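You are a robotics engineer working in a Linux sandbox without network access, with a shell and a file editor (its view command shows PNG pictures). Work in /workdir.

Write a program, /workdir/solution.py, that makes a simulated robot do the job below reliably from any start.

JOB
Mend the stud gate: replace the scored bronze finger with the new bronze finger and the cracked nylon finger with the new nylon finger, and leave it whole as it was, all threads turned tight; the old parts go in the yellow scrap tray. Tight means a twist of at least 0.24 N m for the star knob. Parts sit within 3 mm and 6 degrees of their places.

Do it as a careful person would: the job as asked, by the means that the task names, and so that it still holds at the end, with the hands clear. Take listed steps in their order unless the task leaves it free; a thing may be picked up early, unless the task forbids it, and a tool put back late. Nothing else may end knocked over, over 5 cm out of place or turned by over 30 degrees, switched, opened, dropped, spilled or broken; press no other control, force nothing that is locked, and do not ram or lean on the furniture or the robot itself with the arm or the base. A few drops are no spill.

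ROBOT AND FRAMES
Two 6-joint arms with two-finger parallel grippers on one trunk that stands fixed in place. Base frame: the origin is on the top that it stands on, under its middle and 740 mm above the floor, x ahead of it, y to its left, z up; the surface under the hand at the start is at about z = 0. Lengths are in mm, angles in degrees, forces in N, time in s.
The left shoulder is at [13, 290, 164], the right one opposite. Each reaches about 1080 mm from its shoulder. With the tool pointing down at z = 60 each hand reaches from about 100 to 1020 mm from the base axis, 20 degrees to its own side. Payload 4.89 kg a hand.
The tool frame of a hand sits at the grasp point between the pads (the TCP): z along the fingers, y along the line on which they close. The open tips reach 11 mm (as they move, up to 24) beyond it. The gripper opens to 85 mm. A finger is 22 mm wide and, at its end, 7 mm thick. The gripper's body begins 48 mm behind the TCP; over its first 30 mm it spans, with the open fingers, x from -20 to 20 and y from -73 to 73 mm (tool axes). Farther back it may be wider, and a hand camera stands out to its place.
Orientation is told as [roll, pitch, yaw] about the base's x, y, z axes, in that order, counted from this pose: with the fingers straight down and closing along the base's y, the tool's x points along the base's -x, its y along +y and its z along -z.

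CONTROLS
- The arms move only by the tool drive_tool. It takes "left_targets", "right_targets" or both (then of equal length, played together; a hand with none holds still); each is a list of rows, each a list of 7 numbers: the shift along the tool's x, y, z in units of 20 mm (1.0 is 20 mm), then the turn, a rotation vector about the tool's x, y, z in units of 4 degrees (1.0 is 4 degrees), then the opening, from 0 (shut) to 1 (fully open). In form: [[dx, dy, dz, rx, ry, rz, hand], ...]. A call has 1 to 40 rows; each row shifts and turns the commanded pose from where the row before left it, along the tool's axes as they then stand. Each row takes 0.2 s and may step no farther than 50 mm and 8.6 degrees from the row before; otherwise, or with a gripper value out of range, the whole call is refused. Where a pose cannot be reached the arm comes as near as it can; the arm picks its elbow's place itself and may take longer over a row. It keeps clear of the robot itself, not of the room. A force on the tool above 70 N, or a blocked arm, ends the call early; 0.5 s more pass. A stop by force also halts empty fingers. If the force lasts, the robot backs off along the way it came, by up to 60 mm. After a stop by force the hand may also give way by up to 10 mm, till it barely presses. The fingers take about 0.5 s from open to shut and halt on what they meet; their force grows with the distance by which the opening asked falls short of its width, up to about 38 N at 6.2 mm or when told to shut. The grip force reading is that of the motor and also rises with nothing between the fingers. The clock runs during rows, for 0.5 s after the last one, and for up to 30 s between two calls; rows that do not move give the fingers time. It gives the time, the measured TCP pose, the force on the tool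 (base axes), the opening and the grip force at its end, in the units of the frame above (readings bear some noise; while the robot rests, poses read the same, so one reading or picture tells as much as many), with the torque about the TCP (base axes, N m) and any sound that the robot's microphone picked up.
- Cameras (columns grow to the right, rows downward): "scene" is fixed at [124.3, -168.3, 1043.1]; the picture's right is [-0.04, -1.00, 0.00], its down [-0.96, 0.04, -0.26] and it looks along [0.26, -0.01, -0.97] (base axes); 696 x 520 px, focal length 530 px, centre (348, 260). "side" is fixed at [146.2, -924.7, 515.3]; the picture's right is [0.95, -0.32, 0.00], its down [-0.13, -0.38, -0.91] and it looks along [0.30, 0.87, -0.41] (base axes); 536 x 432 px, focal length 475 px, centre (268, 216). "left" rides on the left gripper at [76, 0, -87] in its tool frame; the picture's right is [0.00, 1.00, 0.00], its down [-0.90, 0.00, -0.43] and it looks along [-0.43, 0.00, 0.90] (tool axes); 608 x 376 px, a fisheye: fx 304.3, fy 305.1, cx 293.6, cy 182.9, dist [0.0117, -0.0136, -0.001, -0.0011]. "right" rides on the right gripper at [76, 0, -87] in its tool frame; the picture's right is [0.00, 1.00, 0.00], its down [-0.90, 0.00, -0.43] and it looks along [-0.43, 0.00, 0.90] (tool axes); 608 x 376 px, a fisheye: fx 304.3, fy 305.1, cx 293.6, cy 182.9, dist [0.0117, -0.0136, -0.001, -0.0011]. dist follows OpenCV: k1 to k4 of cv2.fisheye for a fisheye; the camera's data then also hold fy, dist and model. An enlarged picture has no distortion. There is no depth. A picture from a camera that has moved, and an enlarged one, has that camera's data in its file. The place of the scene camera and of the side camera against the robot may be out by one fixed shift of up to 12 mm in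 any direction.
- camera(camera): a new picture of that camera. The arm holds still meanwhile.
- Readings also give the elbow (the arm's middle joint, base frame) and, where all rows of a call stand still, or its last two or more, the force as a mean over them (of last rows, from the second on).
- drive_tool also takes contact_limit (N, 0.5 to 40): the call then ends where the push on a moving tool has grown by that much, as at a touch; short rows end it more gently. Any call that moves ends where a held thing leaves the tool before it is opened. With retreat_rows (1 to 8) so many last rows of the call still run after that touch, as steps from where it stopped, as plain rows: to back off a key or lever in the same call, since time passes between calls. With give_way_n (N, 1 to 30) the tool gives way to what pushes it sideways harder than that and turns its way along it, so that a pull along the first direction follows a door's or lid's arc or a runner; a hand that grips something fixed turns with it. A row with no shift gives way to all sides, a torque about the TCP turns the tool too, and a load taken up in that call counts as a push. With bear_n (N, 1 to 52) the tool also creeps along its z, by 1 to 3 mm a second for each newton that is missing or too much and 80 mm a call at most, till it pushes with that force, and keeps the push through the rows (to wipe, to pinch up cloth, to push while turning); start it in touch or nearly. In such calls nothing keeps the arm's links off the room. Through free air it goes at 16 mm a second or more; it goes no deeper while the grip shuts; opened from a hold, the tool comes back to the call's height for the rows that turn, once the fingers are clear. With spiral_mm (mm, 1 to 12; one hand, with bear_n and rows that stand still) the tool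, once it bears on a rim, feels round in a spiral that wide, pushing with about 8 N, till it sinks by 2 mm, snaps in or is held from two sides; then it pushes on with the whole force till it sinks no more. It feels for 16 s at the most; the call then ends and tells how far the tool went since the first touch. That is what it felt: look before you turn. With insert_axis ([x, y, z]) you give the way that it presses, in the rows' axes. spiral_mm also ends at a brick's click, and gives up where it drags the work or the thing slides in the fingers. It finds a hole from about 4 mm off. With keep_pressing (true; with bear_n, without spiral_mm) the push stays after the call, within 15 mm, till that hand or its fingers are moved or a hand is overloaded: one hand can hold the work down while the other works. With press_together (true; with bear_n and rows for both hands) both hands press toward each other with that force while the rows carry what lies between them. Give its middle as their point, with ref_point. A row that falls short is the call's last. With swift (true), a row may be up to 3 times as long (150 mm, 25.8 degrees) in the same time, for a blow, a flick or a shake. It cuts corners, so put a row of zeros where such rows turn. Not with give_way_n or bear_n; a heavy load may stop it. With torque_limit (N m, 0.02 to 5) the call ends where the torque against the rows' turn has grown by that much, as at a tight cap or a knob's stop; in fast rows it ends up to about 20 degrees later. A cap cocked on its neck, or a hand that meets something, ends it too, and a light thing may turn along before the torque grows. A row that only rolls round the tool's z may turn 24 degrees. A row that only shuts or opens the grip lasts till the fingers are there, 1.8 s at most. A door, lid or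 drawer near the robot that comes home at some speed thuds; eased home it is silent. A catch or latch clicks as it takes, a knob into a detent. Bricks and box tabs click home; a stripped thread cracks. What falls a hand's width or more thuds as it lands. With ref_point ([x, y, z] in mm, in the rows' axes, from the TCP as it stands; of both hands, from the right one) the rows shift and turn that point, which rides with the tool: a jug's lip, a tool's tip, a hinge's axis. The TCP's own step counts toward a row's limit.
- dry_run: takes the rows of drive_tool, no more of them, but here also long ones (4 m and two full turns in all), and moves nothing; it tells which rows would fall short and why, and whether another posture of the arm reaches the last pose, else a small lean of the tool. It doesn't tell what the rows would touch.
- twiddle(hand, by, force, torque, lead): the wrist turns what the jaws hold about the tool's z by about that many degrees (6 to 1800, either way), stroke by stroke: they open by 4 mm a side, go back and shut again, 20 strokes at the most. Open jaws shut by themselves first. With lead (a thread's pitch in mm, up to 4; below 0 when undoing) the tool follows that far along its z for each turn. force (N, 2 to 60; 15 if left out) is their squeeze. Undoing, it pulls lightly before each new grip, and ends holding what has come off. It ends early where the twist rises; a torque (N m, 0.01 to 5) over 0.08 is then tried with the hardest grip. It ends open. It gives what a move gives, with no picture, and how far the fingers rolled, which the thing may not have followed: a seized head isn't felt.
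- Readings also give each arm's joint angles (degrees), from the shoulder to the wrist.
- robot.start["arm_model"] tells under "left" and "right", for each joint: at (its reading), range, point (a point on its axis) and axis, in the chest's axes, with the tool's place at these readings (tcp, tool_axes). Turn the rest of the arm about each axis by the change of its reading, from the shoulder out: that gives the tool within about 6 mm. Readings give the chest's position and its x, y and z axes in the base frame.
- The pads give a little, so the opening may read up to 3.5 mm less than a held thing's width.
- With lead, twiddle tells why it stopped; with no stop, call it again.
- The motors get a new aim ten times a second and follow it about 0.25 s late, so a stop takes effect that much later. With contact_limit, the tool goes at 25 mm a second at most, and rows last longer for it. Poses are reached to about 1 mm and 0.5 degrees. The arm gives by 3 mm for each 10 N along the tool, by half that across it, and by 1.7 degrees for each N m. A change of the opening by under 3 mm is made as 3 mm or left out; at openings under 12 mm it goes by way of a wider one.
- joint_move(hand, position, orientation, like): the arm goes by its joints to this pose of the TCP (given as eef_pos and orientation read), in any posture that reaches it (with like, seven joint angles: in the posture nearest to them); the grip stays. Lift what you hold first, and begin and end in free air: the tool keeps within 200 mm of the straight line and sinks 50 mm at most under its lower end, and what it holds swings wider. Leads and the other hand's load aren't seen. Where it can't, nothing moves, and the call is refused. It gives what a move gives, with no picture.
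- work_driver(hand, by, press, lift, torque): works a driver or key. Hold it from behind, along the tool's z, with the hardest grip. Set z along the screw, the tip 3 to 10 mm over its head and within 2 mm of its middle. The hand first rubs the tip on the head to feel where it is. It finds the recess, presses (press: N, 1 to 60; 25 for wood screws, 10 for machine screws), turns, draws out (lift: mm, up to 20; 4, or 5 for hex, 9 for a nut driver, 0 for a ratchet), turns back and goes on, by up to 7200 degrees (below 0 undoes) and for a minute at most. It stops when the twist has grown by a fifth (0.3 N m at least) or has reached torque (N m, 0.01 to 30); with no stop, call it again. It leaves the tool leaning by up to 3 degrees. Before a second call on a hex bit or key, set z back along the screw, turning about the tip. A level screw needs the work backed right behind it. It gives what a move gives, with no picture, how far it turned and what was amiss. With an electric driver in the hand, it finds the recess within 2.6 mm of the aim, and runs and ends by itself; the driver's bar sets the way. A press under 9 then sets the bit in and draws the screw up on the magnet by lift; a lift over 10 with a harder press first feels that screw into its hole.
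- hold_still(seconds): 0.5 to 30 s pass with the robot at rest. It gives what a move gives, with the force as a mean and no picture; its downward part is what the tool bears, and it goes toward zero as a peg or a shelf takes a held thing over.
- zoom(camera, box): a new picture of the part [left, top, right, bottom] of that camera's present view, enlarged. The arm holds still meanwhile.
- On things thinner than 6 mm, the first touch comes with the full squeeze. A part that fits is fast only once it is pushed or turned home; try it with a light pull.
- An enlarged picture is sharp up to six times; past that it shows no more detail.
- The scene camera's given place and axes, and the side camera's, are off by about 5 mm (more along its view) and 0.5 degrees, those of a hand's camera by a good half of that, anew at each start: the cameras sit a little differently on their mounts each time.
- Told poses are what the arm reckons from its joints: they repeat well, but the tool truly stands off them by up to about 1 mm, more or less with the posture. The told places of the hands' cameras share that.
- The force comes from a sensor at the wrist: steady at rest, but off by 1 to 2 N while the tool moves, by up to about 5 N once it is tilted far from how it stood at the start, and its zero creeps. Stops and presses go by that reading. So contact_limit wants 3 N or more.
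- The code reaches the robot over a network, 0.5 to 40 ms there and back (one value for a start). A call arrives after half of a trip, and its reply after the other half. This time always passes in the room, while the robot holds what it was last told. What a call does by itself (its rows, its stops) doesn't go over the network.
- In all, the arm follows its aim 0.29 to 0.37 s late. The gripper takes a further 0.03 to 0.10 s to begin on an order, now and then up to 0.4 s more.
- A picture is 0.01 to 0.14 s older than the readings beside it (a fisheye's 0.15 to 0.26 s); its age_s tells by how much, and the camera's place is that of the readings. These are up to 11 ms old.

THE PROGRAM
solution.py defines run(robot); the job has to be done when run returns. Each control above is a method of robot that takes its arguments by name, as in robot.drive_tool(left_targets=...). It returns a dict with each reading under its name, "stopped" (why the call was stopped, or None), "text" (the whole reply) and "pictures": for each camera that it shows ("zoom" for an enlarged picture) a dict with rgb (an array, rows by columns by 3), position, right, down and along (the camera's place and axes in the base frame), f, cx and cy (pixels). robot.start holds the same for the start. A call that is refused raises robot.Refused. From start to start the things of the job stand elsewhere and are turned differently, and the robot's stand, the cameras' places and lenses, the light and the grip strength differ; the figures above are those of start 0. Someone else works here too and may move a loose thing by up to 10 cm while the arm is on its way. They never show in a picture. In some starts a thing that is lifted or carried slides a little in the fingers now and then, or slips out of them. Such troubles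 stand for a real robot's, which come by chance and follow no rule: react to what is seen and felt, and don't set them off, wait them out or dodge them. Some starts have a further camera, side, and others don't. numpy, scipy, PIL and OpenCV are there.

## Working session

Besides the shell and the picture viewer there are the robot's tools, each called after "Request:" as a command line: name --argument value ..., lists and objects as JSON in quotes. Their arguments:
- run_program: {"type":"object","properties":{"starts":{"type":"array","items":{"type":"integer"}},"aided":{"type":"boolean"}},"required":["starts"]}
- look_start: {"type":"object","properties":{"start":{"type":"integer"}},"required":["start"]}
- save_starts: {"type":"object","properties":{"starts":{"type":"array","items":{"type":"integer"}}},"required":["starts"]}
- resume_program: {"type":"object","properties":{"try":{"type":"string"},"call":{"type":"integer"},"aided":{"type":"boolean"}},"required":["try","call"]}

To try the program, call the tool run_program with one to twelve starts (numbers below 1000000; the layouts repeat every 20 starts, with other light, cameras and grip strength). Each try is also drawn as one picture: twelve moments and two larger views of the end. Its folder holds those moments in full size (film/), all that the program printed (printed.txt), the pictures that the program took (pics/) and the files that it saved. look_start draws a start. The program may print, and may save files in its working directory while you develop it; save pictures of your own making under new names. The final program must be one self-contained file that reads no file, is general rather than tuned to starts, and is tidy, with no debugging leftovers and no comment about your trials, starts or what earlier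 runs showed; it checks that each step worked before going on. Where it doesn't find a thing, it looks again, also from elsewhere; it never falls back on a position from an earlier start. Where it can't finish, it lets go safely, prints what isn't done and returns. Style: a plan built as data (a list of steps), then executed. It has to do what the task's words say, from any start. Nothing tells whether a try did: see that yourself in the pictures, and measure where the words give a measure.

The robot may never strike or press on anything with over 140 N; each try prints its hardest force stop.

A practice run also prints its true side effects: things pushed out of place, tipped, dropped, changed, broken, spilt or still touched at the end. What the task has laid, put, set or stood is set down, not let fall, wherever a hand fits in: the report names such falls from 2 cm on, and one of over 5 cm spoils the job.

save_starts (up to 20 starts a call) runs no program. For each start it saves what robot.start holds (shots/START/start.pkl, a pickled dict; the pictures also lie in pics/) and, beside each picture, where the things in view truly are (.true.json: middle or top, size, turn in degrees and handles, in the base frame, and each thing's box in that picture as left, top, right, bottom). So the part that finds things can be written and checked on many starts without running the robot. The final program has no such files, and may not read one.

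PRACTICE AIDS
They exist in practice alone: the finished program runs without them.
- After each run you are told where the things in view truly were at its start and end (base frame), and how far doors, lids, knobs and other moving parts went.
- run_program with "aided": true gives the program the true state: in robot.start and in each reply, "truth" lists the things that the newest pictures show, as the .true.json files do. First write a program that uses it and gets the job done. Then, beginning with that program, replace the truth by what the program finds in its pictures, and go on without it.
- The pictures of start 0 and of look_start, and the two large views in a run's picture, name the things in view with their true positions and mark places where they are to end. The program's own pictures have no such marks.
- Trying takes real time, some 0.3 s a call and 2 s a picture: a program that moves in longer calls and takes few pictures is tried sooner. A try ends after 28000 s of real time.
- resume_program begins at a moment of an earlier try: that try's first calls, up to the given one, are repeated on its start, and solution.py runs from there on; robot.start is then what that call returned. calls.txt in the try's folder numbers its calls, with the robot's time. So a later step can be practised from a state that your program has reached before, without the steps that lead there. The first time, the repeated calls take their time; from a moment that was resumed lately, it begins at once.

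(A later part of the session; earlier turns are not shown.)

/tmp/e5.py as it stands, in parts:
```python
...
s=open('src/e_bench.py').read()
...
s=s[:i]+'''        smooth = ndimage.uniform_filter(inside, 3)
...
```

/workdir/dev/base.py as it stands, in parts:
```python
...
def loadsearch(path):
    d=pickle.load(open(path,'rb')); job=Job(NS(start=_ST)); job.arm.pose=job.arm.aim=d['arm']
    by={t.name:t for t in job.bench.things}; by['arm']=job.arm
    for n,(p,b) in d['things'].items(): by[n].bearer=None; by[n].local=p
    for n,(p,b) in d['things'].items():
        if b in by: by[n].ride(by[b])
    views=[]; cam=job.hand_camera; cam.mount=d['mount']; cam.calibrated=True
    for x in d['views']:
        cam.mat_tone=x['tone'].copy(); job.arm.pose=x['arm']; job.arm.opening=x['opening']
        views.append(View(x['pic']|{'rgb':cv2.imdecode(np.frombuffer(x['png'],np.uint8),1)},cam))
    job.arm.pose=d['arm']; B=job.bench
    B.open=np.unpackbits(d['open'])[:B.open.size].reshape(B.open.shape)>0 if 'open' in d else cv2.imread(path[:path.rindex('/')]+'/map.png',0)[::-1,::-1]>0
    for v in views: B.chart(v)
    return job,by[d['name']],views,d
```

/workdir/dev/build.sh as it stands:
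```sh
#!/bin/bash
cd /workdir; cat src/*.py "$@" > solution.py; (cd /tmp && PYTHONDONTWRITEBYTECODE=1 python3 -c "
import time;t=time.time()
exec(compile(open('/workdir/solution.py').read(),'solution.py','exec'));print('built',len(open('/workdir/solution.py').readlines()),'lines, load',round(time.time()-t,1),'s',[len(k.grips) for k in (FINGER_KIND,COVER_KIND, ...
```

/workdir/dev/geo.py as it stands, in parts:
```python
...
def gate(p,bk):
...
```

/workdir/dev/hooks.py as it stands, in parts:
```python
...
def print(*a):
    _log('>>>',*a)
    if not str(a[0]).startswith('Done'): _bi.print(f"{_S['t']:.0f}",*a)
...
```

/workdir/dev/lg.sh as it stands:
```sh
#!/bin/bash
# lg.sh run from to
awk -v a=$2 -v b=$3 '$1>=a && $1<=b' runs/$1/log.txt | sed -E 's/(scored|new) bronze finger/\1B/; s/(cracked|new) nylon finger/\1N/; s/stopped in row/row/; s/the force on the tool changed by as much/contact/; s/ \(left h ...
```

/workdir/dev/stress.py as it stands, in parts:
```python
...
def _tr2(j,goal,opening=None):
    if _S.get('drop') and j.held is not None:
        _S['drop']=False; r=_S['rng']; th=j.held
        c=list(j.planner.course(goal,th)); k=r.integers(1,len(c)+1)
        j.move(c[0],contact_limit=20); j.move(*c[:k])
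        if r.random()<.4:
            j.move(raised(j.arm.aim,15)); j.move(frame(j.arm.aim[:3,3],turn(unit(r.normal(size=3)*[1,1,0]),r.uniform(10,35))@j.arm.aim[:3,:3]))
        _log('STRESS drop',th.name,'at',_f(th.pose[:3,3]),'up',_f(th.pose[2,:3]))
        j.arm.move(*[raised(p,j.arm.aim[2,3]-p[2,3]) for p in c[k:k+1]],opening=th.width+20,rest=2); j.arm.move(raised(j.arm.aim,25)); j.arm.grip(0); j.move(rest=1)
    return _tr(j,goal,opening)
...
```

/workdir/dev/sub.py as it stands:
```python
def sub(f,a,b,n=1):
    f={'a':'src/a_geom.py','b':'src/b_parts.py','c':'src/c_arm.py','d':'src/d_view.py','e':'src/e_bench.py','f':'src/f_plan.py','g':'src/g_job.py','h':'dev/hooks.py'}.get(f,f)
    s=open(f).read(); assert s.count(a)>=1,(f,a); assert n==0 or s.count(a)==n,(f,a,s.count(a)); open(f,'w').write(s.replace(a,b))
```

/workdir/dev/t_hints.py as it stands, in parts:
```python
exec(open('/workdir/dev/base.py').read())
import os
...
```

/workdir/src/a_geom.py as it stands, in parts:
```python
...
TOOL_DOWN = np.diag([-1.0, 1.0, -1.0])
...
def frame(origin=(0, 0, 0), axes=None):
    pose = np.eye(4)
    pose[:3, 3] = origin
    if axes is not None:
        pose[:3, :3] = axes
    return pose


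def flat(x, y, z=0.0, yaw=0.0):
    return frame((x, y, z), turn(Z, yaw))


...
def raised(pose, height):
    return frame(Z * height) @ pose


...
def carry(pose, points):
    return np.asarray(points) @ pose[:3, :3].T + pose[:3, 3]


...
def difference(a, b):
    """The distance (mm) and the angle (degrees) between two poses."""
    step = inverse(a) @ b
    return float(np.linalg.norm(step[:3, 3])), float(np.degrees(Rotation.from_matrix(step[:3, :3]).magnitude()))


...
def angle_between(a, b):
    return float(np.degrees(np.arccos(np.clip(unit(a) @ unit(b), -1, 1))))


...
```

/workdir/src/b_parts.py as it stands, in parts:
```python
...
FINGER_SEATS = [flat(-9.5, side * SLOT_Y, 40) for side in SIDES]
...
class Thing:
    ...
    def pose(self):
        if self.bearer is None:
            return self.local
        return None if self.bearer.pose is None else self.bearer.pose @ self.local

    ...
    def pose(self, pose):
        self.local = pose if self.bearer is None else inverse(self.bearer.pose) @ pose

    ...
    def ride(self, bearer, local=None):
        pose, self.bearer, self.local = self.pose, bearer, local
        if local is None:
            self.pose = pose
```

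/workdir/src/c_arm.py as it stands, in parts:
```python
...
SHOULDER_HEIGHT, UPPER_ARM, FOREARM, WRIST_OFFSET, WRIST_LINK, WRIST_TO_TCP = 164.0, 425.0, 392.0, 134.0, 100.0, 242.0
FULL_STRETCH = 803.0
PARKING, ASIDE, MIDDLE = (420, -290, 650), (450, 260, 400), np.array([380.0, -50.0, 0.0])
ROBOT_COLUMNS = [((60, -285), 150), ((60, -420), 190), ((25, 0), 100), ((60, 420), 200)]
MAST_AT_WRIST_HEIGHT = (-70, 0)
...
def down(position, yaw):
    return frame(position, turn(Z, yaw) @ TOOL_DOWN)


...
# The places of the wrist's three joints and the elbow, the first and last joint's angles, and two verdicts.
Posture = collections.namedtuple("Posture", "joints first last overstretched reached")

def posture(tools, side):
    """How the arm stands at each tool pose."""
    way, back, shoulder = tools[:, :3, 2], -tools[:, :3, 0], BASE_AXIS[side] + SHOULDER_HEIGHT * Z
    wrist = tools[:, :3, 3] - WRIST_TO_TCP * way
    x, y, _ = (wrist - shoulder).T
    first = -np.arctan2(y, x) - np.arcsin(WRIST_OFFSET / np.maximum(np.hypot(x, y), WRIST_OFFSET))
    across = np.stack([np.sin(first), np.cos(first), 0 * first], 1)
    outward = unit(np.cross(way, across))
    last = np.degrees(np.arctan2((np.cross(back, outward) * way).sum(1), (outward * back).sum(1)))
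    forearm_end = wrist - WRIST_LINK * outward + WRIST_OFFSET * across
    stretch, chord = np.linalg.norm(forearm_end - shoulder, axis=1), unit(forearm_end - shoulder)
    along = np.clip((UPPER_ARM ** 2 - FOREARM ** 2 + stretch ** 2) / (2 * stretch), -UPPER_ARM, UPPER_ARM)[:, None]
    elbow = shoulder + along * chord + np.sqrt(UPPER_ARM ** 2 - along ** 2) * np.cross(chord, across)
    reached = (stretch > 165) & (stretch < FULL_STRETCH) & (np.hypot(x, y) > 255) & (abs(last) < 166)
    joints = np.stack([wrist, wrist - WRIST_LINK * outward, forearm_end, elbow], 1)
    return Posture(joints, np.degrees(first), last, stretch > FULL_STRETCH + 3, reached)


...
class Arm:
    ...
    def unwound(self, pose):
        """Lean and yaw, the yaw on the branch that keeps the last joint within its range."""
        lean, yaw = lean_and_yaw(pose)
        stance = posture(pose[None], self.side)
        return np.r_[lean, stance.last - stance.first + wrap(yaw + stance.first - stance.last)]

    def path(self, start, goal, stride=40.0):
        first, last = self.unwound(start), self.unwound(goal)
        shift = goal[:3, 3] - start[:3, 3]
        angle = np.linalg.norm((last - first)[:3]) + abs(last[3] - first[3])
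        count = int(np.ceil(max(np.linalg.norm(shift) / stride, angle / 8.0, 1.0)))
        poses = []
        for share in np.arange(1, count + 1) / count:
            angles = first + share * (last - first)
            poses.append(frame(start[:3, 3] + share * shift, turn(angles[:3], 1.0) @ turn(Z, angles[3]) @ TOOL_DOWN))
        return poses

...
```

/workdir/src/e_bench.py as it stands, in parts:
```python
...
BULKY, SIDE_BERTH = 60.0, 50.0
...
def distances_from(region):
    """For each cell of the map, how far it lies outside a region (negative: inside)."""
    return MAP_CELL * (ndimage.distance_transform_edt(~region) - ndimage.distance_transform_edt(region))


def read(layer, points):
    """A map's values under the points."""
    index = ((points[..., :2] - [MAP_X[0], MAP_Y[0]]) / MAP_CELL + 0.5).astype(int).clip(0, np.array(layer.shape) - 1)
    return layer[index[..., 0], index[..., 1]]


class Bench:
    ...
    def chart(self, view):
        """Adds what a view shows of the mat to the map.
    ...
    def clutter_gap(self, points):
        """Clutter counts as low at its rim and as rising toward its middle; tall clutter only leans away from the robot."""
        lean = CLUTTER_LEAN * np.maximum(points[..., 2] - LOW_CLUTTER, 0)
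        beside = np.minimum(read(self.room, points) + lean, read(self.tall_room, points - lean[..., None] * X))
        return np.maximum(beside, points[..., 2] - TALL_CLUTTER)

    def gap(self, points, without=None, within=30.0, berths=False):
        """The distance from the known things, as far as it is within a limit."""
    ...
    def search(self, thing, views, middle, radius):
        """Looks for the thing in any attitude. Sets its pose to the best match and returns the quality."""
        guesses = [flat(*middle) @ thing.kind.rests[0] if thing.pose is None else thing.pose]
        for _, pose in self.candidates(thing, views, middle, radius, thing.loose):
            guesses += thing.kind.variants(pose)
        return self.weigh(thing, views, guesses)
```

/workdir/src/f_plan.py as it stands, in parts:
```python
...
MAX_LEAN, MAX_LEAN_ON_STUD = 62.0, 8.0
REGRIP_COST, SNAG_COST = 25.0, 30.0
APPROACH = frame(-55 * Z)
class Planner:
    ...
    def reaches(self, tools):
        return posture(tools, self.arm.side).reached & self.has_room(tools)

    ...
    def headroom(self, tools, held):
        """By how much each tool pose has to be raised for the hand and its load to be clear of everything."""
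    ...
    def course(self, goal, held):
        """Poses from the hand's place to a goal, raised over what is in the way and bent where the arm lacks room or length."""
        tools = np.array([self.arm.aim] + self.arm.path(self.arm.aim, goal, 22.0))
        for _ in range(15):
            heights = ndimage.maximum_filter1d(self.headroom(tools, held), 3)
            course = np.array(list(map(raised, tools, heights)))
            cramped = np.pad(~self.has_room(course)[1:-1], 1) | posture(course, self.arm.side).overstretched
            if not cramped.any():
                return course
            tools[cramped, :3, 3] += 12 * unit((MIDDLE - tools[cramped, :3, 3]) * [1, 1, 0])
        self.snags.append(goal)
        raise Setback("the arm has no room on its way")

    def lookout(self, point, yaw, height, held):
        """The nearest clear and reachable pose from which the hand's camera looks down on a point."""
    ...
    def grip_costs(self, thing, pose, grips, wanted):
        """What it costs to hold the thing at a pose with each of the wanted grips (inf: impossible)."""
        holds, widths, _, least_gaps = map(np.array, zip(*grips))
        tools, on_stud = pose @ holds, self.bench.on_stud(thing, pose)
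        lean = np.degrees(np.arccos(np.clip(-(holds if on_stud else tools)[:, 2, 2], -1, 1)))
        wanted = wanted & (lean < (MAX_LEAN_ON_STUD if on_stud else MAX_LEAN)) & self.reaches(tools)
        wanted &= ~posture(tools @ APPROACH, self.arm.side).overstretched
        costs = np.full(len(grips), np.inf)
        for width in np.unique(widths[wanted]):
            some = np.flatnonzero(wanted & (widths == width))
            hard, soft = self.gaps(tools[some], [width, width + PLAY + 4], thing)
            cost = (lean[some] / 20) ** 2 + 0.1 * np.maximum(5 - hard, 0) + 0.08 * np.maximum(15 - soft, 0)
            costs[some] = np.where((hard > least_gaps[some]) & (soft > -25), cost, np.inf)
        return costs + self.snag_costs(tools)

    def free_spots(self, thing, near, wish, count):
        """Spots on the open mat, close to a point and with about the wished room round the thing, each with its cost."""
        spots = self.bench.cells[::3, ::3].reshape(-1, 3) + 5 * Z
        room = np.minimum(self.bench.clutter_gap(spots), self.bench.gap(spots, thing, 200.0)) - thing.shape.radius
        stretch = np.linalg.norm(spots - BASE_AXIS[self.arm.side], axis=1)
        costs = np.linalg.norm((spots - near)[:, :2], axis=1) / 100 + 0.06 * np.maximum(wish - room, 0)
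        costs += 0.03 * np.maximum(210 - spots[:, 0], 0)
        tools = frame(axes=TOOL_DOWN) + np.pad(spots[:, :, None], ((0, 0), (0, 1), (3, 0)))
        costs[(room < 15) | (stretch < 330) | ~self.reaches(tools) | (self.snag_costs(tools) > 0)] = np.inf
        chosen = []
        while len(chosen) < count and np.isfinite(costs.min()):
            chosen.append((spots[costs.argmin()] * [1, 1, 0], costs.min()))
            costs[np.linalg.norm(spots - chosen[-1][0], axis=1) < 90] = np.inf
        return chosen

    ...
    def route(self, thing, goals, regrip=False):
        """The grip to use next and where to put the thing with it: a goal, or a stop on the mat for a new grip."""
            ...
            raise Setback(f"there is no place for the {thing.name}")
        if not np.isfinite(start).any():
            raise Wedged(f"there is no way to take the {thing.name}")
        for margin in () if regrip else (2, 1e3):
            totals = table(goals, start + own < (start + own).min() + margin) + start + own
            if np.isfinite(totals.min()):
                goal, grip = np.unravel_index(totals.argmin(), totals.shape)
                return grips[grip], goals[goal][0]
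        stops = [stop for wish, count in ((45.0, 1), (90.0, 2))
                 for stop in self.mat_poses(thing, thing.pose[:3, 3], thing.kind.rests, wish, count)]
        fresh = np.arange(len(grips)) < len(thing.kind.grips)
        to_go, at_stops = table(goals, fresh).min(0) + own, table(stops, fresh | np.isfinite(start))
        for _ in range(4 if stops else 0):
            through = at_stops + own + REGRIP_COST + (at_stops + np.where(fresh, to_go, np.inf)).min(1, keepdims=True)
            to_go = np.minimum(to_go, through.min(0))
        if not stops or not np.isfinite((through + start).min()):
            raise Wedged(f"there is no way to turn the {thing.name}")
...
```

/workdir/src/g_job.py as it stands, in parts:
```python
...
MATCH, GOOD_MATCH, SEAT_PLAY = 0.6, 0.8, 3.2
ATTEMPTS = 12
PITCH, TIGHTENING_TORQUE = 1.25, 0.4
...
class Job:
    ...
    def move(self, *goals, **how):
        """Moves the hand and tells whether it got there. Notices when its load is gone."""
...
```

```bash
cd /workdir && dev/lg.sh 034_start66 465 880 | grep -v "hold\|let go\|refine" | cut -c1-300 | head -60; grep -h "REACH\|ASTRAY" runs/034_start61/log.txt runs/034_start73/log.txt | head -6 | cut -c1-330
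```

```text
 465.8 #145 STRESS drop newB at [232.6 -17.7 76.9] up [-0.4 0.4 0.8]
 475.4 #151 >>> the newB slipped out of the hand.
 490.4 #159 search newB at [254.5 -35.1 0] q=0.80 [173.3 -27.3 8] yaw -35.4 up [0.1 -56.7 8] TRUE d[1.3 0.7 0] yaw 232 tilt 90
 502.3 #163 route grip [-49.2 -19.2 0] way [0.7 0.7 0] w20 lean 45/45 -> [140 -80 52.5] yaw 60 up [-1 0 0]
 517.3 #164 REACH ["left hand out of reach, approached as far as the arm can: row 33 (row 33: the arm would meet the robot's body; short by 18 mm and 0 degrees)"] [100.8,
 517.3 #164 ASTRAY [-0.1 0.2 38.4] [38.4 0.3] F [-0.1 1.7 3]
 517.3 #164 >>> the hand did not get to its place.
 522 #167 route grip [-49.2 -19.2 0] way [0.7 0.7 0] w20 lean 45/45 -> [140 -80 52.5] yaw 60 up [-1 0 0]
 532.9 #168 REACH ["left hand out of reach, approached as far as the arm can: row 12 (row 12: the arm would meet the robot's body; short by 17 mm and 0 degrees)"] [100.7,
 532.9 #168 ASTRAY [-0.1 -0.3 37] [37 0.3] F [-0.7 1.3 2]
 532.9 #168 >>> the hand did not get to its place.
 537.5 #171 route grip [0 -20.1 0] way [0 1 0] w20 lean 0/0 -> [140 -80 8] yaw -120 up [0 -1 0]
 553.1 #175 route grip [-0.5 -19.9 0] way [0 1 0] w20 lean 0/0 -> [140 -80 8] yaw -120 up [0 -1 0]
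 553.1 #175 put newB
 568.3 #180 {'contact_limit': 7} -> row 2: contact [140.1, -79.5, 27.9] op 20 F [0.4, -0.3, -1.1] T [0.07, 0.05, 0.02]
 572.2 #184 route grip [-19.2 -19.2 0] way [0.7 0.7 0] w20 lean 45/45 -> [140 -80 52.5] yaw 30 up [-1 0 0]
 585.7 #188 route grip [-20.5 -19.1 0] way [0.7 0.7 0] w20 lean 45/45 -> [140 -80 52.5] yaw 30 up [-1 0 0]
 585.7 #188 put newB
 599 #190 STRESS drop newB at [139.4 -80.3 84.3] up [-0.8 -0.5 -0.4]
 608 #196 >>> the newB slipped out of the hand.
 623.5 #204 search newB at [139.3 -79.5 0] q=0.78 [141.8 -19.7 8] yaw -117.9 up [0 -57.3 0] TRUE d[0.8 -0.7 0] yaw 152 tilt 90
 633.8 #208 route grip [-19.2 -19.2 0] way [0.7 0.7 0] w20 lean 45/45 -> [125 -95 52.5] yaw 30 up [-1 0 0]
 653.1 #212 route grip [-20.8 -19.1 0] way [0.7 0.7 0] w20 lean 45/45 -> [125 -95 52.5] yaw 30 up [-1 0 0]
 653.1 #212 put newB
 663.1 #214 STRESS drop newB at [141.1 -21.2 49.2] up [0 -1 0]
 671.9 #220 >>> the newB slipped out of the hand.
 687.7 #228 search newB at [139.9 -25.7 0] q=0.87 [141.5 -24.5 8] yaw -113.1 up [0 -57.3 0] TRUE d[0.5 -1.5 0] yaw 159 tilt 90
 697.8 #232 route grip [-19.2 -19.2 0] way [0.7 0.7 0] w20 lean 45/45 -> [125 -95 52.5] yaw 30 up [-1 0 0]
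 716.3 #236 route grip [-20.9 -19.1 0] way [0.7 0.7 0] w20 lean 45/45 -> [125 -95 52.5] yaw 30 up [-1 0 0]
 716.3 #236 put newB
 739.7 #245 route grip [-42 0 20.7] way [0.5 0 -0.9] w16 lean 60/30 -> [321.6 -54.8 40] yaw -0 up [0 0 1]
 748.4 #249 route grip [-41.9 0 21.2] way [0.5 0 -0.9] w16 lean 60/30 -> [321.6 -54.8 40] yaw -0 up [0 0 1]
 748.4 #249 put newB stud gate
 752.3 #251 STRESS drop newB at [167.5 -86.5 90] up [-0.9 -0.1 0.3]
 761.5 #257 >>> the newB slipped out of the hand.
 776.2 #265 search newB at [180.3 -83 0] q=0.66 [101.4 -119.3 8] yaw 55.9 up [0 57.3 0] TRUE d[0.4 -1.3 0] yaw -34 tilt 90
 785.7 #269 route grip [0 20.1 0] way [0 -1 0] w20 lean 0/0 -> [125 -125 8] yaw 120 up [0 1 0]
 799.7 #273 route grip [0.8 20.3 0] way [0 -1 0] w20 lean 0/0 -> [125 -125 8] yaw 120 up [0 1 0]
 799.7 #273 put newB
 814.9 #278 {'contact_limit': 7} -> row 2: contact [124.4, -124.7, 28.3] op 20 F [0.3, -1.2, -1.4] T [0.18, 0.06, 0.01]
 819.4 #282 route grip [-19.2 19.2 0] way [0.7 -0.7 0] w20 lean 45/45 -> [125 -125 52.5] yaw 0 up [-1 0 0]
 827.5 #283 REACH ['left hand out of reach, approached as far as the arm can: row 7 (row 7: the arm would meet the other arm; short by 6 mm and 5 degrees)'] [155.3, -149.
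 827.5 #283 ASTRAY [0.4 26.9 13.2] [29.9 22.3] F [0.9 -0.7 0.8]
 827.5 #283 >>> the hand did not get to its place.
 829.9 #285 route grip [-19.2 19.2 0] way [0.7 -0.7 0] w20 lean 45/45 -> [125 -125 52.5] yaw 0 up [-1 0 0]
 837.9 #286 REACH ['left hand out of reach, approached as far as the arm can: row 7 (row 7: the arm would meet the other arm; short by 13 mm and 5 degrees)'] [155.8, -149
 837.9 #286 ASTRAY [0.9 26.4 13.2] [29.6 22.5] F [1.2 -0.6 0.6]
 837.9 #286 >>> the hand did not get to its place.
 840.2 #288 route grip [0 20.1 0] way [0 -1 0] w20 lean 0/0 -> [125 -125 8] yaw 180 up [0 1 0]
 853.3 #292 route grip [-0.6 20.8 0] way [0 -1 0] w20 lean 0/0 -> [125 -125 8] yaw 180 up [0 1 0]
 853.3 #292 put newB
 868 #297 {'contact_limit': 7} -> row 2: contact [125.4, -125.5, 28.9] op 20 F [0.5, -0.6, -1.7] T [0.11, 0.06, 0.04]
 870.6 #299 >>> Stopped: the newB could not be brought to its place. Not done: fit the new bronze finger; put the crackedN in the scrap tray; fit the new nylon finger; se
 877.3 #300 cpu 170.869649726
 804.3 #293    REACH ['left hand out of reach, approached as far as the arm can: row 9 (row 9: the arm would meet the other arm; short by 15.0 mm and 3.0 degrees)'] [279.8, -85.1, 67.9] [1.0, 42.5, -141.0]
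 804.3 #293    ASTRAY [13.2 5.4 1.8] [14.4 2.7] F [-1.4 -0.2 -0.4]
 513.5 #137    REACH ["left hand out of reach, approached as far as the arm can: row 2 (row 2: the arm would meet the robot's body; short by 23.0 mm and 0.0 degrees)"] [348.1, 99.3, 47.2] [0.7, -43.4, -61.0]
 513.5 #137    ASTRAY [8.0 -13.4 -16.9] [23.0 0.2] F [1.3 -2.0 -1.8]
 775.6 #243    REACH ["left hand out of reach, approached as far as the arm can: row 34 (row 34: the arm would meet the robot's body; short by 2.0 mm and 5.0 degrees)"] [322.6, 200.5, 122.3] [7.0, 58.2, -140.5]
 775.6 #243    ASTRAY [1.0 0.4 0.3] [1.1 4.7] F [-3.5 4.3 -0.1]
```

```bash
cd /workdir && cat > dev/t_reach.py <<'E'
exec(open('/workdir/dev/base.py').read())
import re
seen=set()
for f in sorted(glob.glob('/workdir/runs/0[23]*/log.txt')):
    for l in open(f):
        m=re.search(r'REACH.*row \d+: ([^;]*);.*\] (\[[^\]]*\]) (\[[^\]]*\])$',l.strip())
        if not m or 'joint 3' in l: continue
        p,o=eval(m[2]),eval(m[3]); key=tuple(np.round(np.r_[p,o]/15))
        if key in seen: continue
        seen.add(key)
        T=frame(p,Rotation.from_euler('xyz',o,degrees=True).as_matrix()@TOOL_DOWN); s=posture(T[None],'left')
        J=s.joints[0]; cam=carry(T,[[76,0,-87]])[0]
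        i=lambda v:str([int(round(x)) for x in v]).replace(' ','')
        print(f.split('/')[-2],m[1][-12:],'tcp',i(p),'lean %.0f'%angle_between(-Z,T[:3,2]),'cam',i(cam),'w3',i(J[0]),'w2',i(J[1]),'w1',i(J[2]),'elb',i(J[3]),'last %.0f'%s.last[0])
E
python dev/t_reach.py
```

```text
025_start2 he other arm tcp [94,-126,161] lean 0 cam [169,-136,248] w3 [93,-126,403] w2 [63,-30,403] w1 [190,10,403] elb [85,343,581] last -115
026_start2 he other arm tcp [139,-152,158] lean 0 cam [214,-157,245] w3 [138,-152,400] w2 [102,-59,400] w1 [227,-10,400] elb [100,317,574] last -115
026_start5 robot's body tcp [102,-125,118] lean 19 cam [145,-132,225] w3 [23,-125,347] w2 [5,-26,341] w1 [137,-2,341] elb [80,308,574] last -107
026_start5 robot's body tcp [104,-125,137] lean 21 cam [143,-138,245] w3 [18,-124,363] w2 [1,-26,356] w1 [133,-3,356] elb [78,317,576] last -111
033_start45 he other arm tcp [156,-158,160] lean 0 cam [118,-92,247] w3 [156,-159,402] w2 [118,-66,402] w1 [241,-15,402] elb [105,311,572] last 8
033_start45 he other arm tcp [194,-205,159] lean 0 cam [188,-129,246] w3 [193,-204,401] w2 [152,-113,401] w1 [274,-58,401] elb [127,270,556] last -20
034_start61 he other arm tcp [280,-85,68] lean 43 cam [277,-86,183] w3 [150,-185,246] w2 [115,-94,271] w1 [240,-46,271] elb [135,225,534] last -67
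034_start66 robot's body tcp [101,22,104] lean 45 cam [94,28,220] w3 [-39,122,275] w2 [-49,204,218] w1 [84,220,218] elb [67,359,585] last -142
034_start66 robot's body tcp [101,22,103] lean 45 cam [95,26,218] w3 [-38,121,275] w2 [-48,204,219] w1 [85,220,219] elb [67,361,585] last -142
034_start66 he other arm tcp [155,-149,79] lean 26 cam [127,-133,190] w3 [209,-242,296] w2 [173,-160,340] w1 [295,-106,340] elb [153,211,522] last 18
034_start73 robot's body tcp [348,99,47] lean 43 cam [291,199,58] w3 [265,243,223] w2 [182,260,170] w1 [207,391,170] elb [206,391,562] last -41
034_start73 robot's body tcp [323,200,122] lean 58 cam [290,187,232] w3 [146,93,249] w2 [86,171,230] w1 [191,253,230] elb [90,382,586] last -99
034_start73 robot's body tcp [181,-20,129] lean 60 cam [180,18,238] w3 [178,191,248] w2 [116,229,180] w1 [186,343,180] elb [165,356,571] last 141
```

View /workdir/runs/034_start66/film.png

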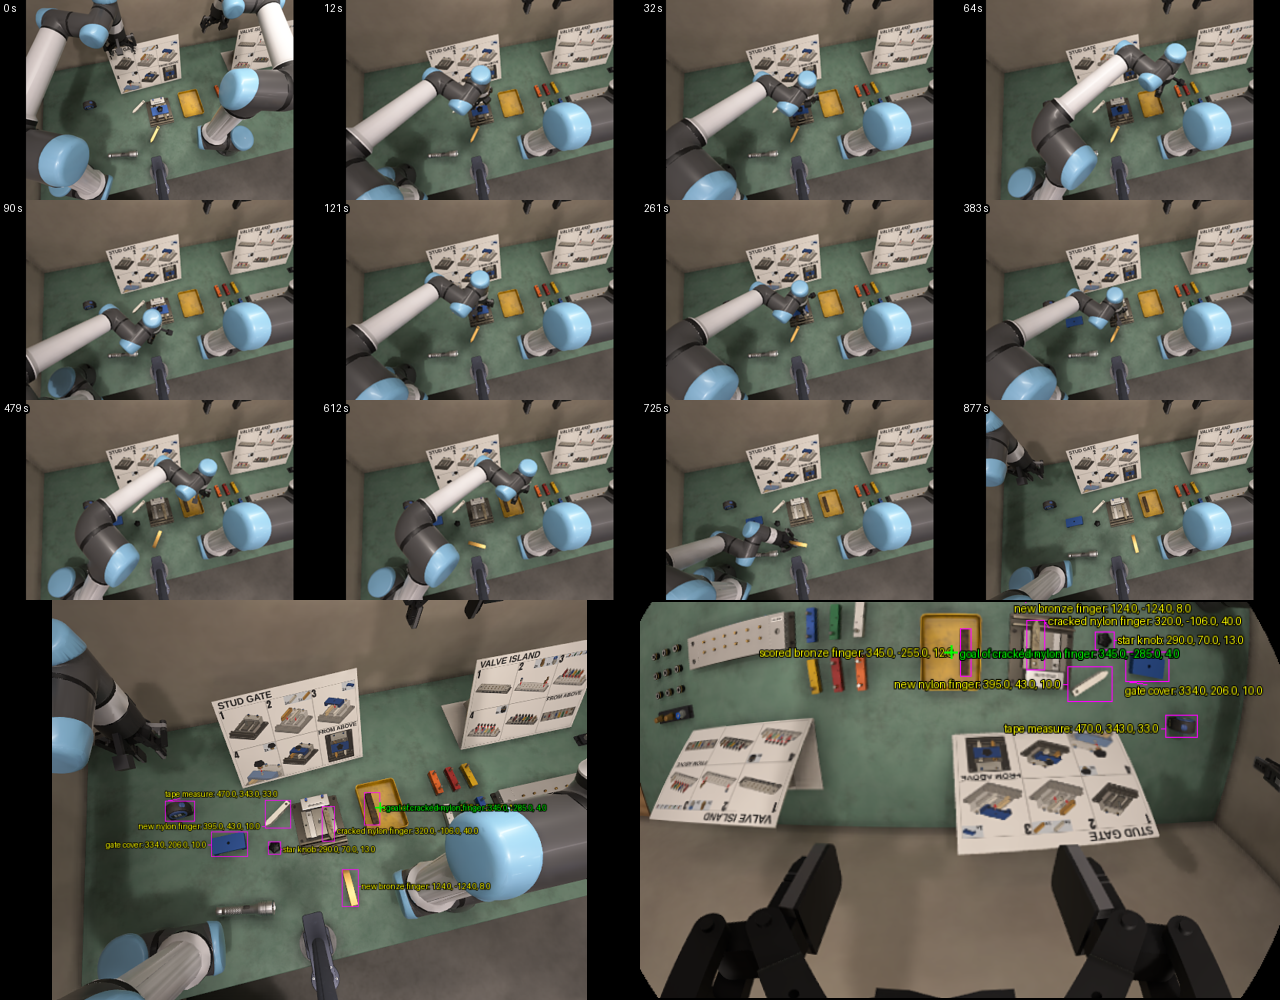

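```bash
cd /workdir && python - <<'E'
exec(open('dev/sub.py').read())
sub('c','((60, -285), 150)','((60, -285), 172)')
sub('c','FULL_STRETCH = 803.0','LEAST_STRETCH, FULL_STRETCH = 165.0, 803.0')
sub('c','joints first last overstretched reached','joints first last strained reached')
sub('c','''    reached = (stretch > 165) & (stretch < FULL_STRETCH) & (np.hypot(x, y) > 255) & (abs(last) < 166)
''','''    slack = np.minimum(stretch - LEAST_STRETCH, FULL_STRETCH - stretch)
    reached = (slack > 0) & (np.hypot(x, y) > 255) & (abs(last) < 166)
''')
sub('c','stretch > FULL_STRETCH + 3, reached','slack < -3, reached')
sub('c','''    def path(self, start, goal, stride=40.0):
''','''    def upright(self, pose):
        """The same place with the tool pointing down and the last joint well within its range."""
        (first,) = posture(down(pose[:3, 3], 0)[None], self.side).first
        return down(pose[:3, 3], np.clip(self.unwound(pose)[3] + first, -160, 160) - first)

    def path(self, start, goal, stride=40.0):
''')
sub('f','''        """Poses from the hand's place to a goal, raised over what is in the way and bent where the arm lacks room or length."""
        tools = np.array([self.arm.aim] + self.arm.path(self.arm.aim, goal, 22.0))
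''','''        """Poses by which the hand goes upright to a goal, raised over what is in the way and bent where the arm is cramped."""
        ends = [self.arm.aim, goal]
        upright = [self.arm.upright(end) for end in ends if angle_between(end[:3, 2], -Z) > 15 and difference(*ends)[0] > 1]
        tools = ends[:1]
        for station in upright + [goal]:
            tools += self.arm.path(tools[-1], station, 22.0)
        tools = np.array(tools)
''')
sub('f','posture(course, self.arm.side).overstretched','posture(course, self.arm.side).strained')
sub('f','''        wanted = wanted & (lean < (MAX_LEAN_ON_STUD if on_stud else MAX_LEAN)) & self.reaches(tools)
        wanted &= ~posture(tools @ APPROACH, self.arm.side).overstretched
''','''        wanted = wanted & (lean < (MAX_LEAN_ON_STUD if on_stud else MAX_LEAN))
        wanted[wanted] = self.reaches(tools[wanted]) & self.reaches(tools[wanted] @ APPROACH)
''')
sub('f','costs += 0.03 * np.maximum(210 - spots[:, 0], 0)','costs += 0.1 * np.maximum(220 - spots[:, 0], 0)')
sub('f','REGRIP_COST, SNAG_COST = 25.0, 30.0','REGRIP_COST, SNAG_COST = 25.0, 100.0')
sub('g','ATTEMPTS = 12','ATTEMPTS = 20')
E
sed -n 1,200p dev/t_looks.py | head -40; ls runs/034_start66/*.pkl | head -50 | xargs -n1 basename | tr '\n' ' '
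```

```text
exec(open('/workdir/dev/base.py').read())
R={}
for f in sorted(glob.glob(sys.argv[1]+'/look*.pkl')):
    job,th,views,d=loadsearch(f)
    if th is job.gate: job.hand_camera.calibrated=True
    q=job.bench.weigh(th,views,d['guesses']); t=d['truth']
    R.setdefault(th.name,[]).append((q,*((th.pose[:3,3]-t['centre']) if t and 'centre' in t and th.loose else (0,0,0))))
for k,v in R.items():
    v=np.array(v); print(f'{k:24}',len(v),'q',np.sort(v[:,0])[:4],'mean',v[:,0].mean().round(2),'err sd',v[:,1:].std(0),'max',abs(v[:,1:]).max(0))
hold069.pkl hold086.pkl hold127.pkl hold178.pkl hold239.pkl hold276.pkl hold295.pkl look016.pkl look036.pkl look046.pkl look056.pkl look060.pkl look075.pkl look079.pkl look092.pkl look096.pkl look110.pkl look120.pkl look135.pkl look137.pkl look153.pkl look163.pkl look167.pkl look171.pkl look184.pkl look198.pkl look208.pkl look222.pkl look232.pkl look245.pkl look259.pkl look269.pkl look282.pkl look285.pkl look288.pkl search116.pkl search159.pkl search204.pkl search228.pkl search265.pkl 
```

```bash
cd /workdir && python - <<'E'
exec(open('dev/sub.py').read())
sub('f','''        ends = [self.arm.aim, goal]
        upright = [self.arm.upright(end) for end in ends if angle_between(end[:3, 2], -Z) > 15 and difference(*ends)[0] > 1]
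        tools = ends[:1]
        for station in upright + [goal]:
''','''        tools = [self.arm.aim]
        for station in [self.arm.upright(end) for end in (self.arm.aim, goal) if angle_between(end[:3, 2], -Z) > 15] + [goal]:
''')
s=open('dev/base.py').read()
s=s.replace("    for v in views: B.chart(v)\n","""    for v in views: B.chart(v)
    bulky = distances_from((B.room < -BULKY) & (B.cells[..., 0] > MIDDLE[0] + BULKY)) < BULKY
    B.tall_room = distances_from(np.maximum.accumulate(ndimage.maximum_filter1d(bulky, 21, axis=1)))
""")
open('dev/base.py','w').write(s)
E
cat > dev/t_chain2.py <<'E'
exec(open('/workdir/dev/base.py').read())
# usage: t_chain2.py dump rests n : plans whole chains, with courses, for a finger dropped anywhere
job,th,_,d=loadsearch(sys.argv[1]); B,P,A=job.bench,job.planner,job.arm
th=job.new[0]; goals=[(job.gate.pose@FINGER_SEATS[0]@twin,3.0*k) for k,twin in enumerate(th.kind.symmetries)]
r=np.random.default_rng(int(sys.argv[3]))
for k in [int(x) for x in sys.argv[2].split(',')]:
  for trial in range(int(sys.argv[3])):
    th.ride(None)
    while True:
        th.pose=flat(*r.uniform([120,-200],[520,330]),0,r.uniform(0,360))@th.kind.rests[k]
        pts=carry(th.pose,th.kind.bulk); g=B.gap(pts,th,60.).min()
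        if g>0.5 and B.clutter_gap(pts).min()>0 and B.gap(pts*[1,1,0]+3*Z,th).min()>0: break
    p0=th.pose; t0=time.time(); steps=[]; P.snags=[]
    try:
        for hop in range(6):
            A.aim=A.pose=P.lookout(th.pose[:3,3],0,90,None); A.asked_opening=30
            grip,place=P.route(th,goals); steps.append(f'{angle_between(-Z,(th.pose@grip.pose)[:3,2]):.0f}/{angle_between(-Z,(place@grip.pose)[:3,2]):.0f}@{place[0,3]:.0f},{place[1,3]:.0f}')
            c1=P.course(th.pose@grip.pose@APPROACH,None); A.aim=A.pose=th.pose@grip.pose; th.ride(A); th.width=grip.width; A.asked_opening=0
            tool=place@grip.pose; c2=P.course(raised(tool,P.headroom(tool[None],th)[0]),th)
            steps.append(f'[{len(c1)},{len(c2)} z{max(c1[:,2,3].max(),c2[:,2,3].max()):.0f} j{max(abs(posture(c,"left").last).max() for c in (c1,c2)):.0f}]')
            th.ride(None); th.pose=place
            if any(place is p for p,_ in goals): break
        else: steps.append('LOOP')
    except Setback as e: steps.append('FAIL:'+str(e)+f' g{g:.0f}')
    th.ride(None)
    print(k,np.round(p0[:2,3]),' '.join(steps),f'({time.time()-t0:.0f}s)',flush=True)
E
python dev/t_chain2.py runs/034_start66/look163.pkl 2,0 14 > /tmp/c1.txt 2>&1 & python dev/t_chain2.py runs/034_start73/look333.pkl 2,0 13 > /tmp/c2.txt 2>&1; wait; cat /tmp/c1.txt /tmp/c2.txt
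```

```text
2 [452.  -9.] 45/45@635,325 [21,29 z263 j122] 60/30@322,-55 [28,37 z161 j146] (8s)
2 [464. 140.] 0/0@635,325 [4,22 z187 j154] 45/45@635,325 [11,32 z116 j122] 60/30@322,-55 [28,37 z161 j146] (16s)
2 [425. 180.] 30/60@635,325 [7,25 z110 j40] 60/30@322,-55 [25,36 z249 j122] (7s)
2 [491. 199.] 45/45@635,325 [10,27 z100 j122] 60/30@322,-55 [28,37 z161 j146] (6s)
2 [424. 289.] 30/60@650,340 [13,28 z172 j66] 60/30@322,-55 [28,38 z161 j144] (6s)
2 [187. 234.] 15/15@650,340 [11,27 z187 j103] 30/60@650,340 [17,21 z191 j144] 60/30@322,-55 [17,44 z198 j130] (13s)
2 [232. 147.] 45/45@650,340 [22,33 z150 j146] 60/30@322,-55 [28,38 z161 j144] (6s)
2 [396. 328.] 0/0@395,490 [17,28 z98 j123] 45/45@635,445 [19,36 z114 j122] 60/30@322,-55 [32,41 z238 j166] (12s)
2 [206. 303.] 45/45@635,445 [22,39 z236 j157] 60/30@322,-55 [32,41 z238 j166] (6s)
2 [306. 108.] 45/45@650,340 [30,44 z140 j144] 60/30@322,-55 [28,38 z161 j144] (7s)
2 [ 479. -124.] 30/60@635,325 [10,34 z324 j122] 60/30@322,-55 [28,37 z161 j146] (8s)
2 [201. 226.] 15/15@395,490 [18,39 z98 j116] 45/45@635,445 [11,28 z116 j94] 60/30@322,-55 [32,41 z238 j166] (13s)
2 [ 181. -172.] 0/0@635,325 [23,33 z122 j141] 45/45@635,325 [15,36 z165 j122] 60/30@322,-55 [28,37 z161 j146] (15s)
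2 [ 122. -122.] 0/0@395,490 [21,32 z98 j120] 45/45@635,445 [11,28 z116 j94] 60/30@322,-55 [32,41 z238 j166] (12s)
0 [399.  99.] 0/0@322,-55 [4,22 z102 j133] (0s)
0 [277. 182.] 0/0@322,-55 [10,13 z102 j49] (0s)
0 [129. -13.] 0/0@322,-55 [22,11 z126 j153] (0s)
0 [ 499. -191.] 0/0@322,-55 [16,16 z126 j68] (0s)
0 [157.  75.] 0/0@322,-55 [7,18 z114 j133] (0s)
0 [427. 108.] 0/0@322,-55 [18,18 z120 j111] (0s)
0 [ 131. -175.] 15/15@322,-55 [19,16 z134 j142] (0s)
0 [466. 100.] 0/0@322,-55 [17,17 z103 j142] (0s)
0 [173. -20.] 0/0@322,-55 [28,9 z107 j133] (0s)
0 [ 488. -193.] 0/0@322,-55 [8,17 z124 j136] (0s)
0 [445. 244.] 0/0@322,-55 [16,16 z102 j120] (0s)
0 [166. 216.] 0/0@322,-55 [13,16 z102 j59] (0s)
0 [ 208. -197.] 0/0@322,-55 [18,18 z124 j72] (0s)
0 [196. 260.] 15/15@322,-55 [14,20 z112 j63] (0s)
2 [466. 253.] 45/45@380,235 [21,19 z123 j154] 60/30@321,-56 [28,32 z142 j139] (11s)
2 [153.  32.] 30/60@380,235 [10,29 z104 j37] 60/30@321,-56 [17,27 z171 j59] (10s)
2 [283.  74.] 45/45@380,235 [25,46 z140 j154] 60/30@321,-56 [28,32 z142 j139] (10s)
2 [446.  64.] 30/60@365,280 [17,25 z107 j135] 60/30@321,-56 [17,29 z144 j59] (11s)
2 [360. 313.] 0/0@365,250 [19,5 z98 j143] 45/45@365,250 [26,47 z115 j154] 60/30@321,-56 [28,32 z142 j141] (18s)
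2 [413.  53.] 45/45@425,205 [24,45 z134 j155] 60/30@321,-56 [28,32 z142 j136] (13s)
2 [362. 196.] 45/45@380,235 [18,18 z125 j154] 60/30@321,-56 [28,32 z142 j139] (10s)
2 [341. 292.] 0/0@365,250 [22,40 z98 j159] 45/45@365,250 [26,47 z115 j154] 60/30@321,-56 [28,32 z142 j141] (20s)
2 [332. 147.] 45/45@380,235 [23,44 z108 j154] 60/30@321,-56 [28,32 z142 j139] (10s)
2 [344.  33.] 45/45@380,235 [30,51 z111 j154] 60/30@321,-56 [28,32 z142 j139] (10s)
2 [135.  -9.] 0/0@380,235 [9,17 z98 j76] 45/45@380,235 [19,17 z127 j154] 60/30@321,-56 [28,32 z142 j139] (19s)
2 [262.  11.] 0/0@380,235 [25,13 z98 j138] 45/45@380,235 [26,47 z115 j154] 60/30@321,-56 [28,32 z142 j139] (17s)
2 [444.  69.] 0/0@425,205 [2,13 z107 j79] 45/45@425,205 [19,32 z140 j139] 60/30@321,-56 [28,32 z142 j136] (21s)
0 [412. 191.] 0/0@321,-56 [3,22 z100 j132] (0s)
0 [394. 244.] 0/0@321,-56 [15,16 z102 j115] (0s)
0 [425.  55.] 0/0@321,-56 [3,26 z101 j132] (0s)
0 [404. 309.] 0/0@321,-56 [15,19 z100 j111] (0s)
0 [354.  19.] 0/0@321,-56 [2,6 z113 j48] (0s)
0 [483. 211.] 0/0@321,-56 [14,16 z102 j113] (0s)
0 [ 135. -141.] 0/0@321,-56 [9,13 z126 j49] (0s)
0 [397.  28.] 0/0@321,-56 [5,8 z123 j48] (0s)
0 [499. 233.] 0/0@321,-56 [8,17 z102 j64] (0s)
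0 [416. 234.] 0/0@321,-56 [10,16 z102 j60] (0s)
0 [498. 276.] 0/0@321,-56 [14,19 z100 j100] (0s)
0 [155.  65.] 0/0@321,-56 [22,22 z123 j114] (0s)
0 [275.  61.] 0/0@321,-56 [21,21 z125 j117] (0s)
```

```bash
cd /workdir && python - <<'E'
exec(open('dev/sub.py').read())
sub('f','costs += 0.1 * np.maximum(220 - spots[:, 0], 0)','costs += 0.1 * np.maximum(220 - spots[:, 0], 0) + 0.03 * np.maximum(spots[:, 0] - 520, 0)')
sub('f','((45.0, 1), (90.0, 2))','((45.0, 3), (90.0, 2))')
E
python dev/t_chain2.py runs/034_start66/look163.pkl 2 12 > /tmp/c1.txt 2>&1 & python dev/t_chain2.py runs/034_start61/$(ls runs/034_start61 | grep look | sed -n 22p) 2 11 > /tmp/c2.txt 2>&1; wait; cat /tmp/c1.txt /tmp/c2.txt
```

```text
2 [220. 302.] 45/45@590,460 [16,32 z135 j160] 60/30@322,-55 [21,47 z198 j130] (11s)
2 [192. -15.] 30/60@395,490 [16,38 z98 j152] 0/0@395,490 [9,5 z142 j55] 60/30@322,-55 [21,38 z142 j122] (21s)
2 [163. -63.] 45/45@155,-65 [11,21 z117 j62] 60/30@322,-55 [13,18 z161 j63] (11s)
2 [469.  16.] 45/45@590,460 [20,35 z175 j68] 60/30@322,-55 [21,47 z198 j130] (11s)
2 [437. 151.] 45/45@590,460 [20,29 z213 j117] 60/30@322,-55 [21,47 z198 j130] (11s)
2 [ 201. -129.] 45/45@155,-110 [19,44 z113 j156] 60/30@322,-55 [17,21 z161 j65] (10s)
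2 [128. 301.] FAIL:there is no way to take the new bronze finger g60 (0s)
2 [412. 118.] 45/45@590,460 [17,30 z230 j97] 60/30@322,-55 [21,47 z198 j130] (11s)
2 [236. 287.] 15/15@395,490 [18,24 z98 j132] 45/45@590,460 [11,22 z121 j62] 60/30@322,-55 [21,47 z198 j130] (21s)
2 [161.  14.] 30/60@620,310 [21,39 z181 j152] 60/30@322,-55 [24,35 z249 j121] (10s)
2 [477. 168.] 45/45@590,460 [27,33 z201 j139] 60/30@322,-55 [21,47 z198 j130] (11s)
2 [433. 121.] 0/0@395,490 [3,18 z139 j65] 45/45@590,460 [11,22 z121 j62] 60/30@322,-55 [21,47 z198 j130] (21s)
2 [171.  65.] 45/45@230,100 [12,20 z121 j155] 45/45@230,100 [30,15 z142 j161] 0/0@320,-153 [24,24 z101 j141] (30s)
2 [ 131. -122.] 0/0@230,100 [23,12 z98 j135] 45/45@230,100 [23,17 z127 j124] 45/45@230,100 [11,17 z142 j61] 0/0@320,-153 [2,14 z102 j54] (44s)
2 [ 148. -131.] 0/0@230,100 [23,13 z98 j142] 45/45@230,100 [30,17 z127 j161] 45/45@230,100 [19,21 z142 j145] 0/0@320,-153 [20,20 z101 j111] (45s)
2 [385. -54.] 45/45@230,100 [24,24 z122 j124] 45/45@230,100 [11,17 z142 j61] 0/0@320,-153 [2,14 z102 j54] (30s)
2 [435. 155.] 45/45@335,205 [11,28 z116 j159] 45/45@335,205 [11,21 z142 j80] 0/0@320,-153 [20,20 z100 j166] (28s)
2 [202.  93.] 45/45@230,100 [10,25 z117 j155] 45/45@230,100 [30,15 z142 j161] 0/0@320,-153 [24,24 z101 j141] (30s)
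2 [261. 114.] 45/45@245,115 [19,17 z127 j128] 45/45@245,115 [11,17 z142 j56] 0/0@320,-153 [2,14 z102 j54] (29s)
2 [307. -53.] 30/60@230,100 [24,22 z109 j157] 45/45@230,100 [15,21 z142 j61] 0/0@320,-153 [2,14 z102 j54] (27s)
2 [478.  28.] 45/45@290,145 [14,24 z127 j112] 45/45@290,145 [15,25 z142 j152] 0/0@320,-153 [20,20 z100 j123] (26s)
2 [ 207. -182.] 0/0@230,100 [15,14 z98 j80] 45/45@230,100 [23,17 z127 j124] 45/45@230,100 [11,17 z142 j61] 0/0@320,-153 [2,14 z102 j54] (38s)
2 [258.  49.] 30/60@230,100 [10,17 z113 j43] 45/45@230,100 [22,17 z142 j145] 0/0@320,-153 [20,20 z101 j111] (28s)
```

```bash
cd /workdir && python - <<'E'
s=open('dev/stress.py').read()
s=s.replace("j.arm.move(raised(j.arm.aim,25)); j.arm.grip(0)","j.arm.move(raised(j.arm.aim,25 if abs(th.pose[2,0])<.7 else 110)); j.arm.grip(0)")
open('dev/stress.py','w').write(s)
E
dev/build.sh dev/hooks.py dev/stress.py
```

```text
0 built 1576 lines, load 2.1 s [2336, 882, 2056] 170
```

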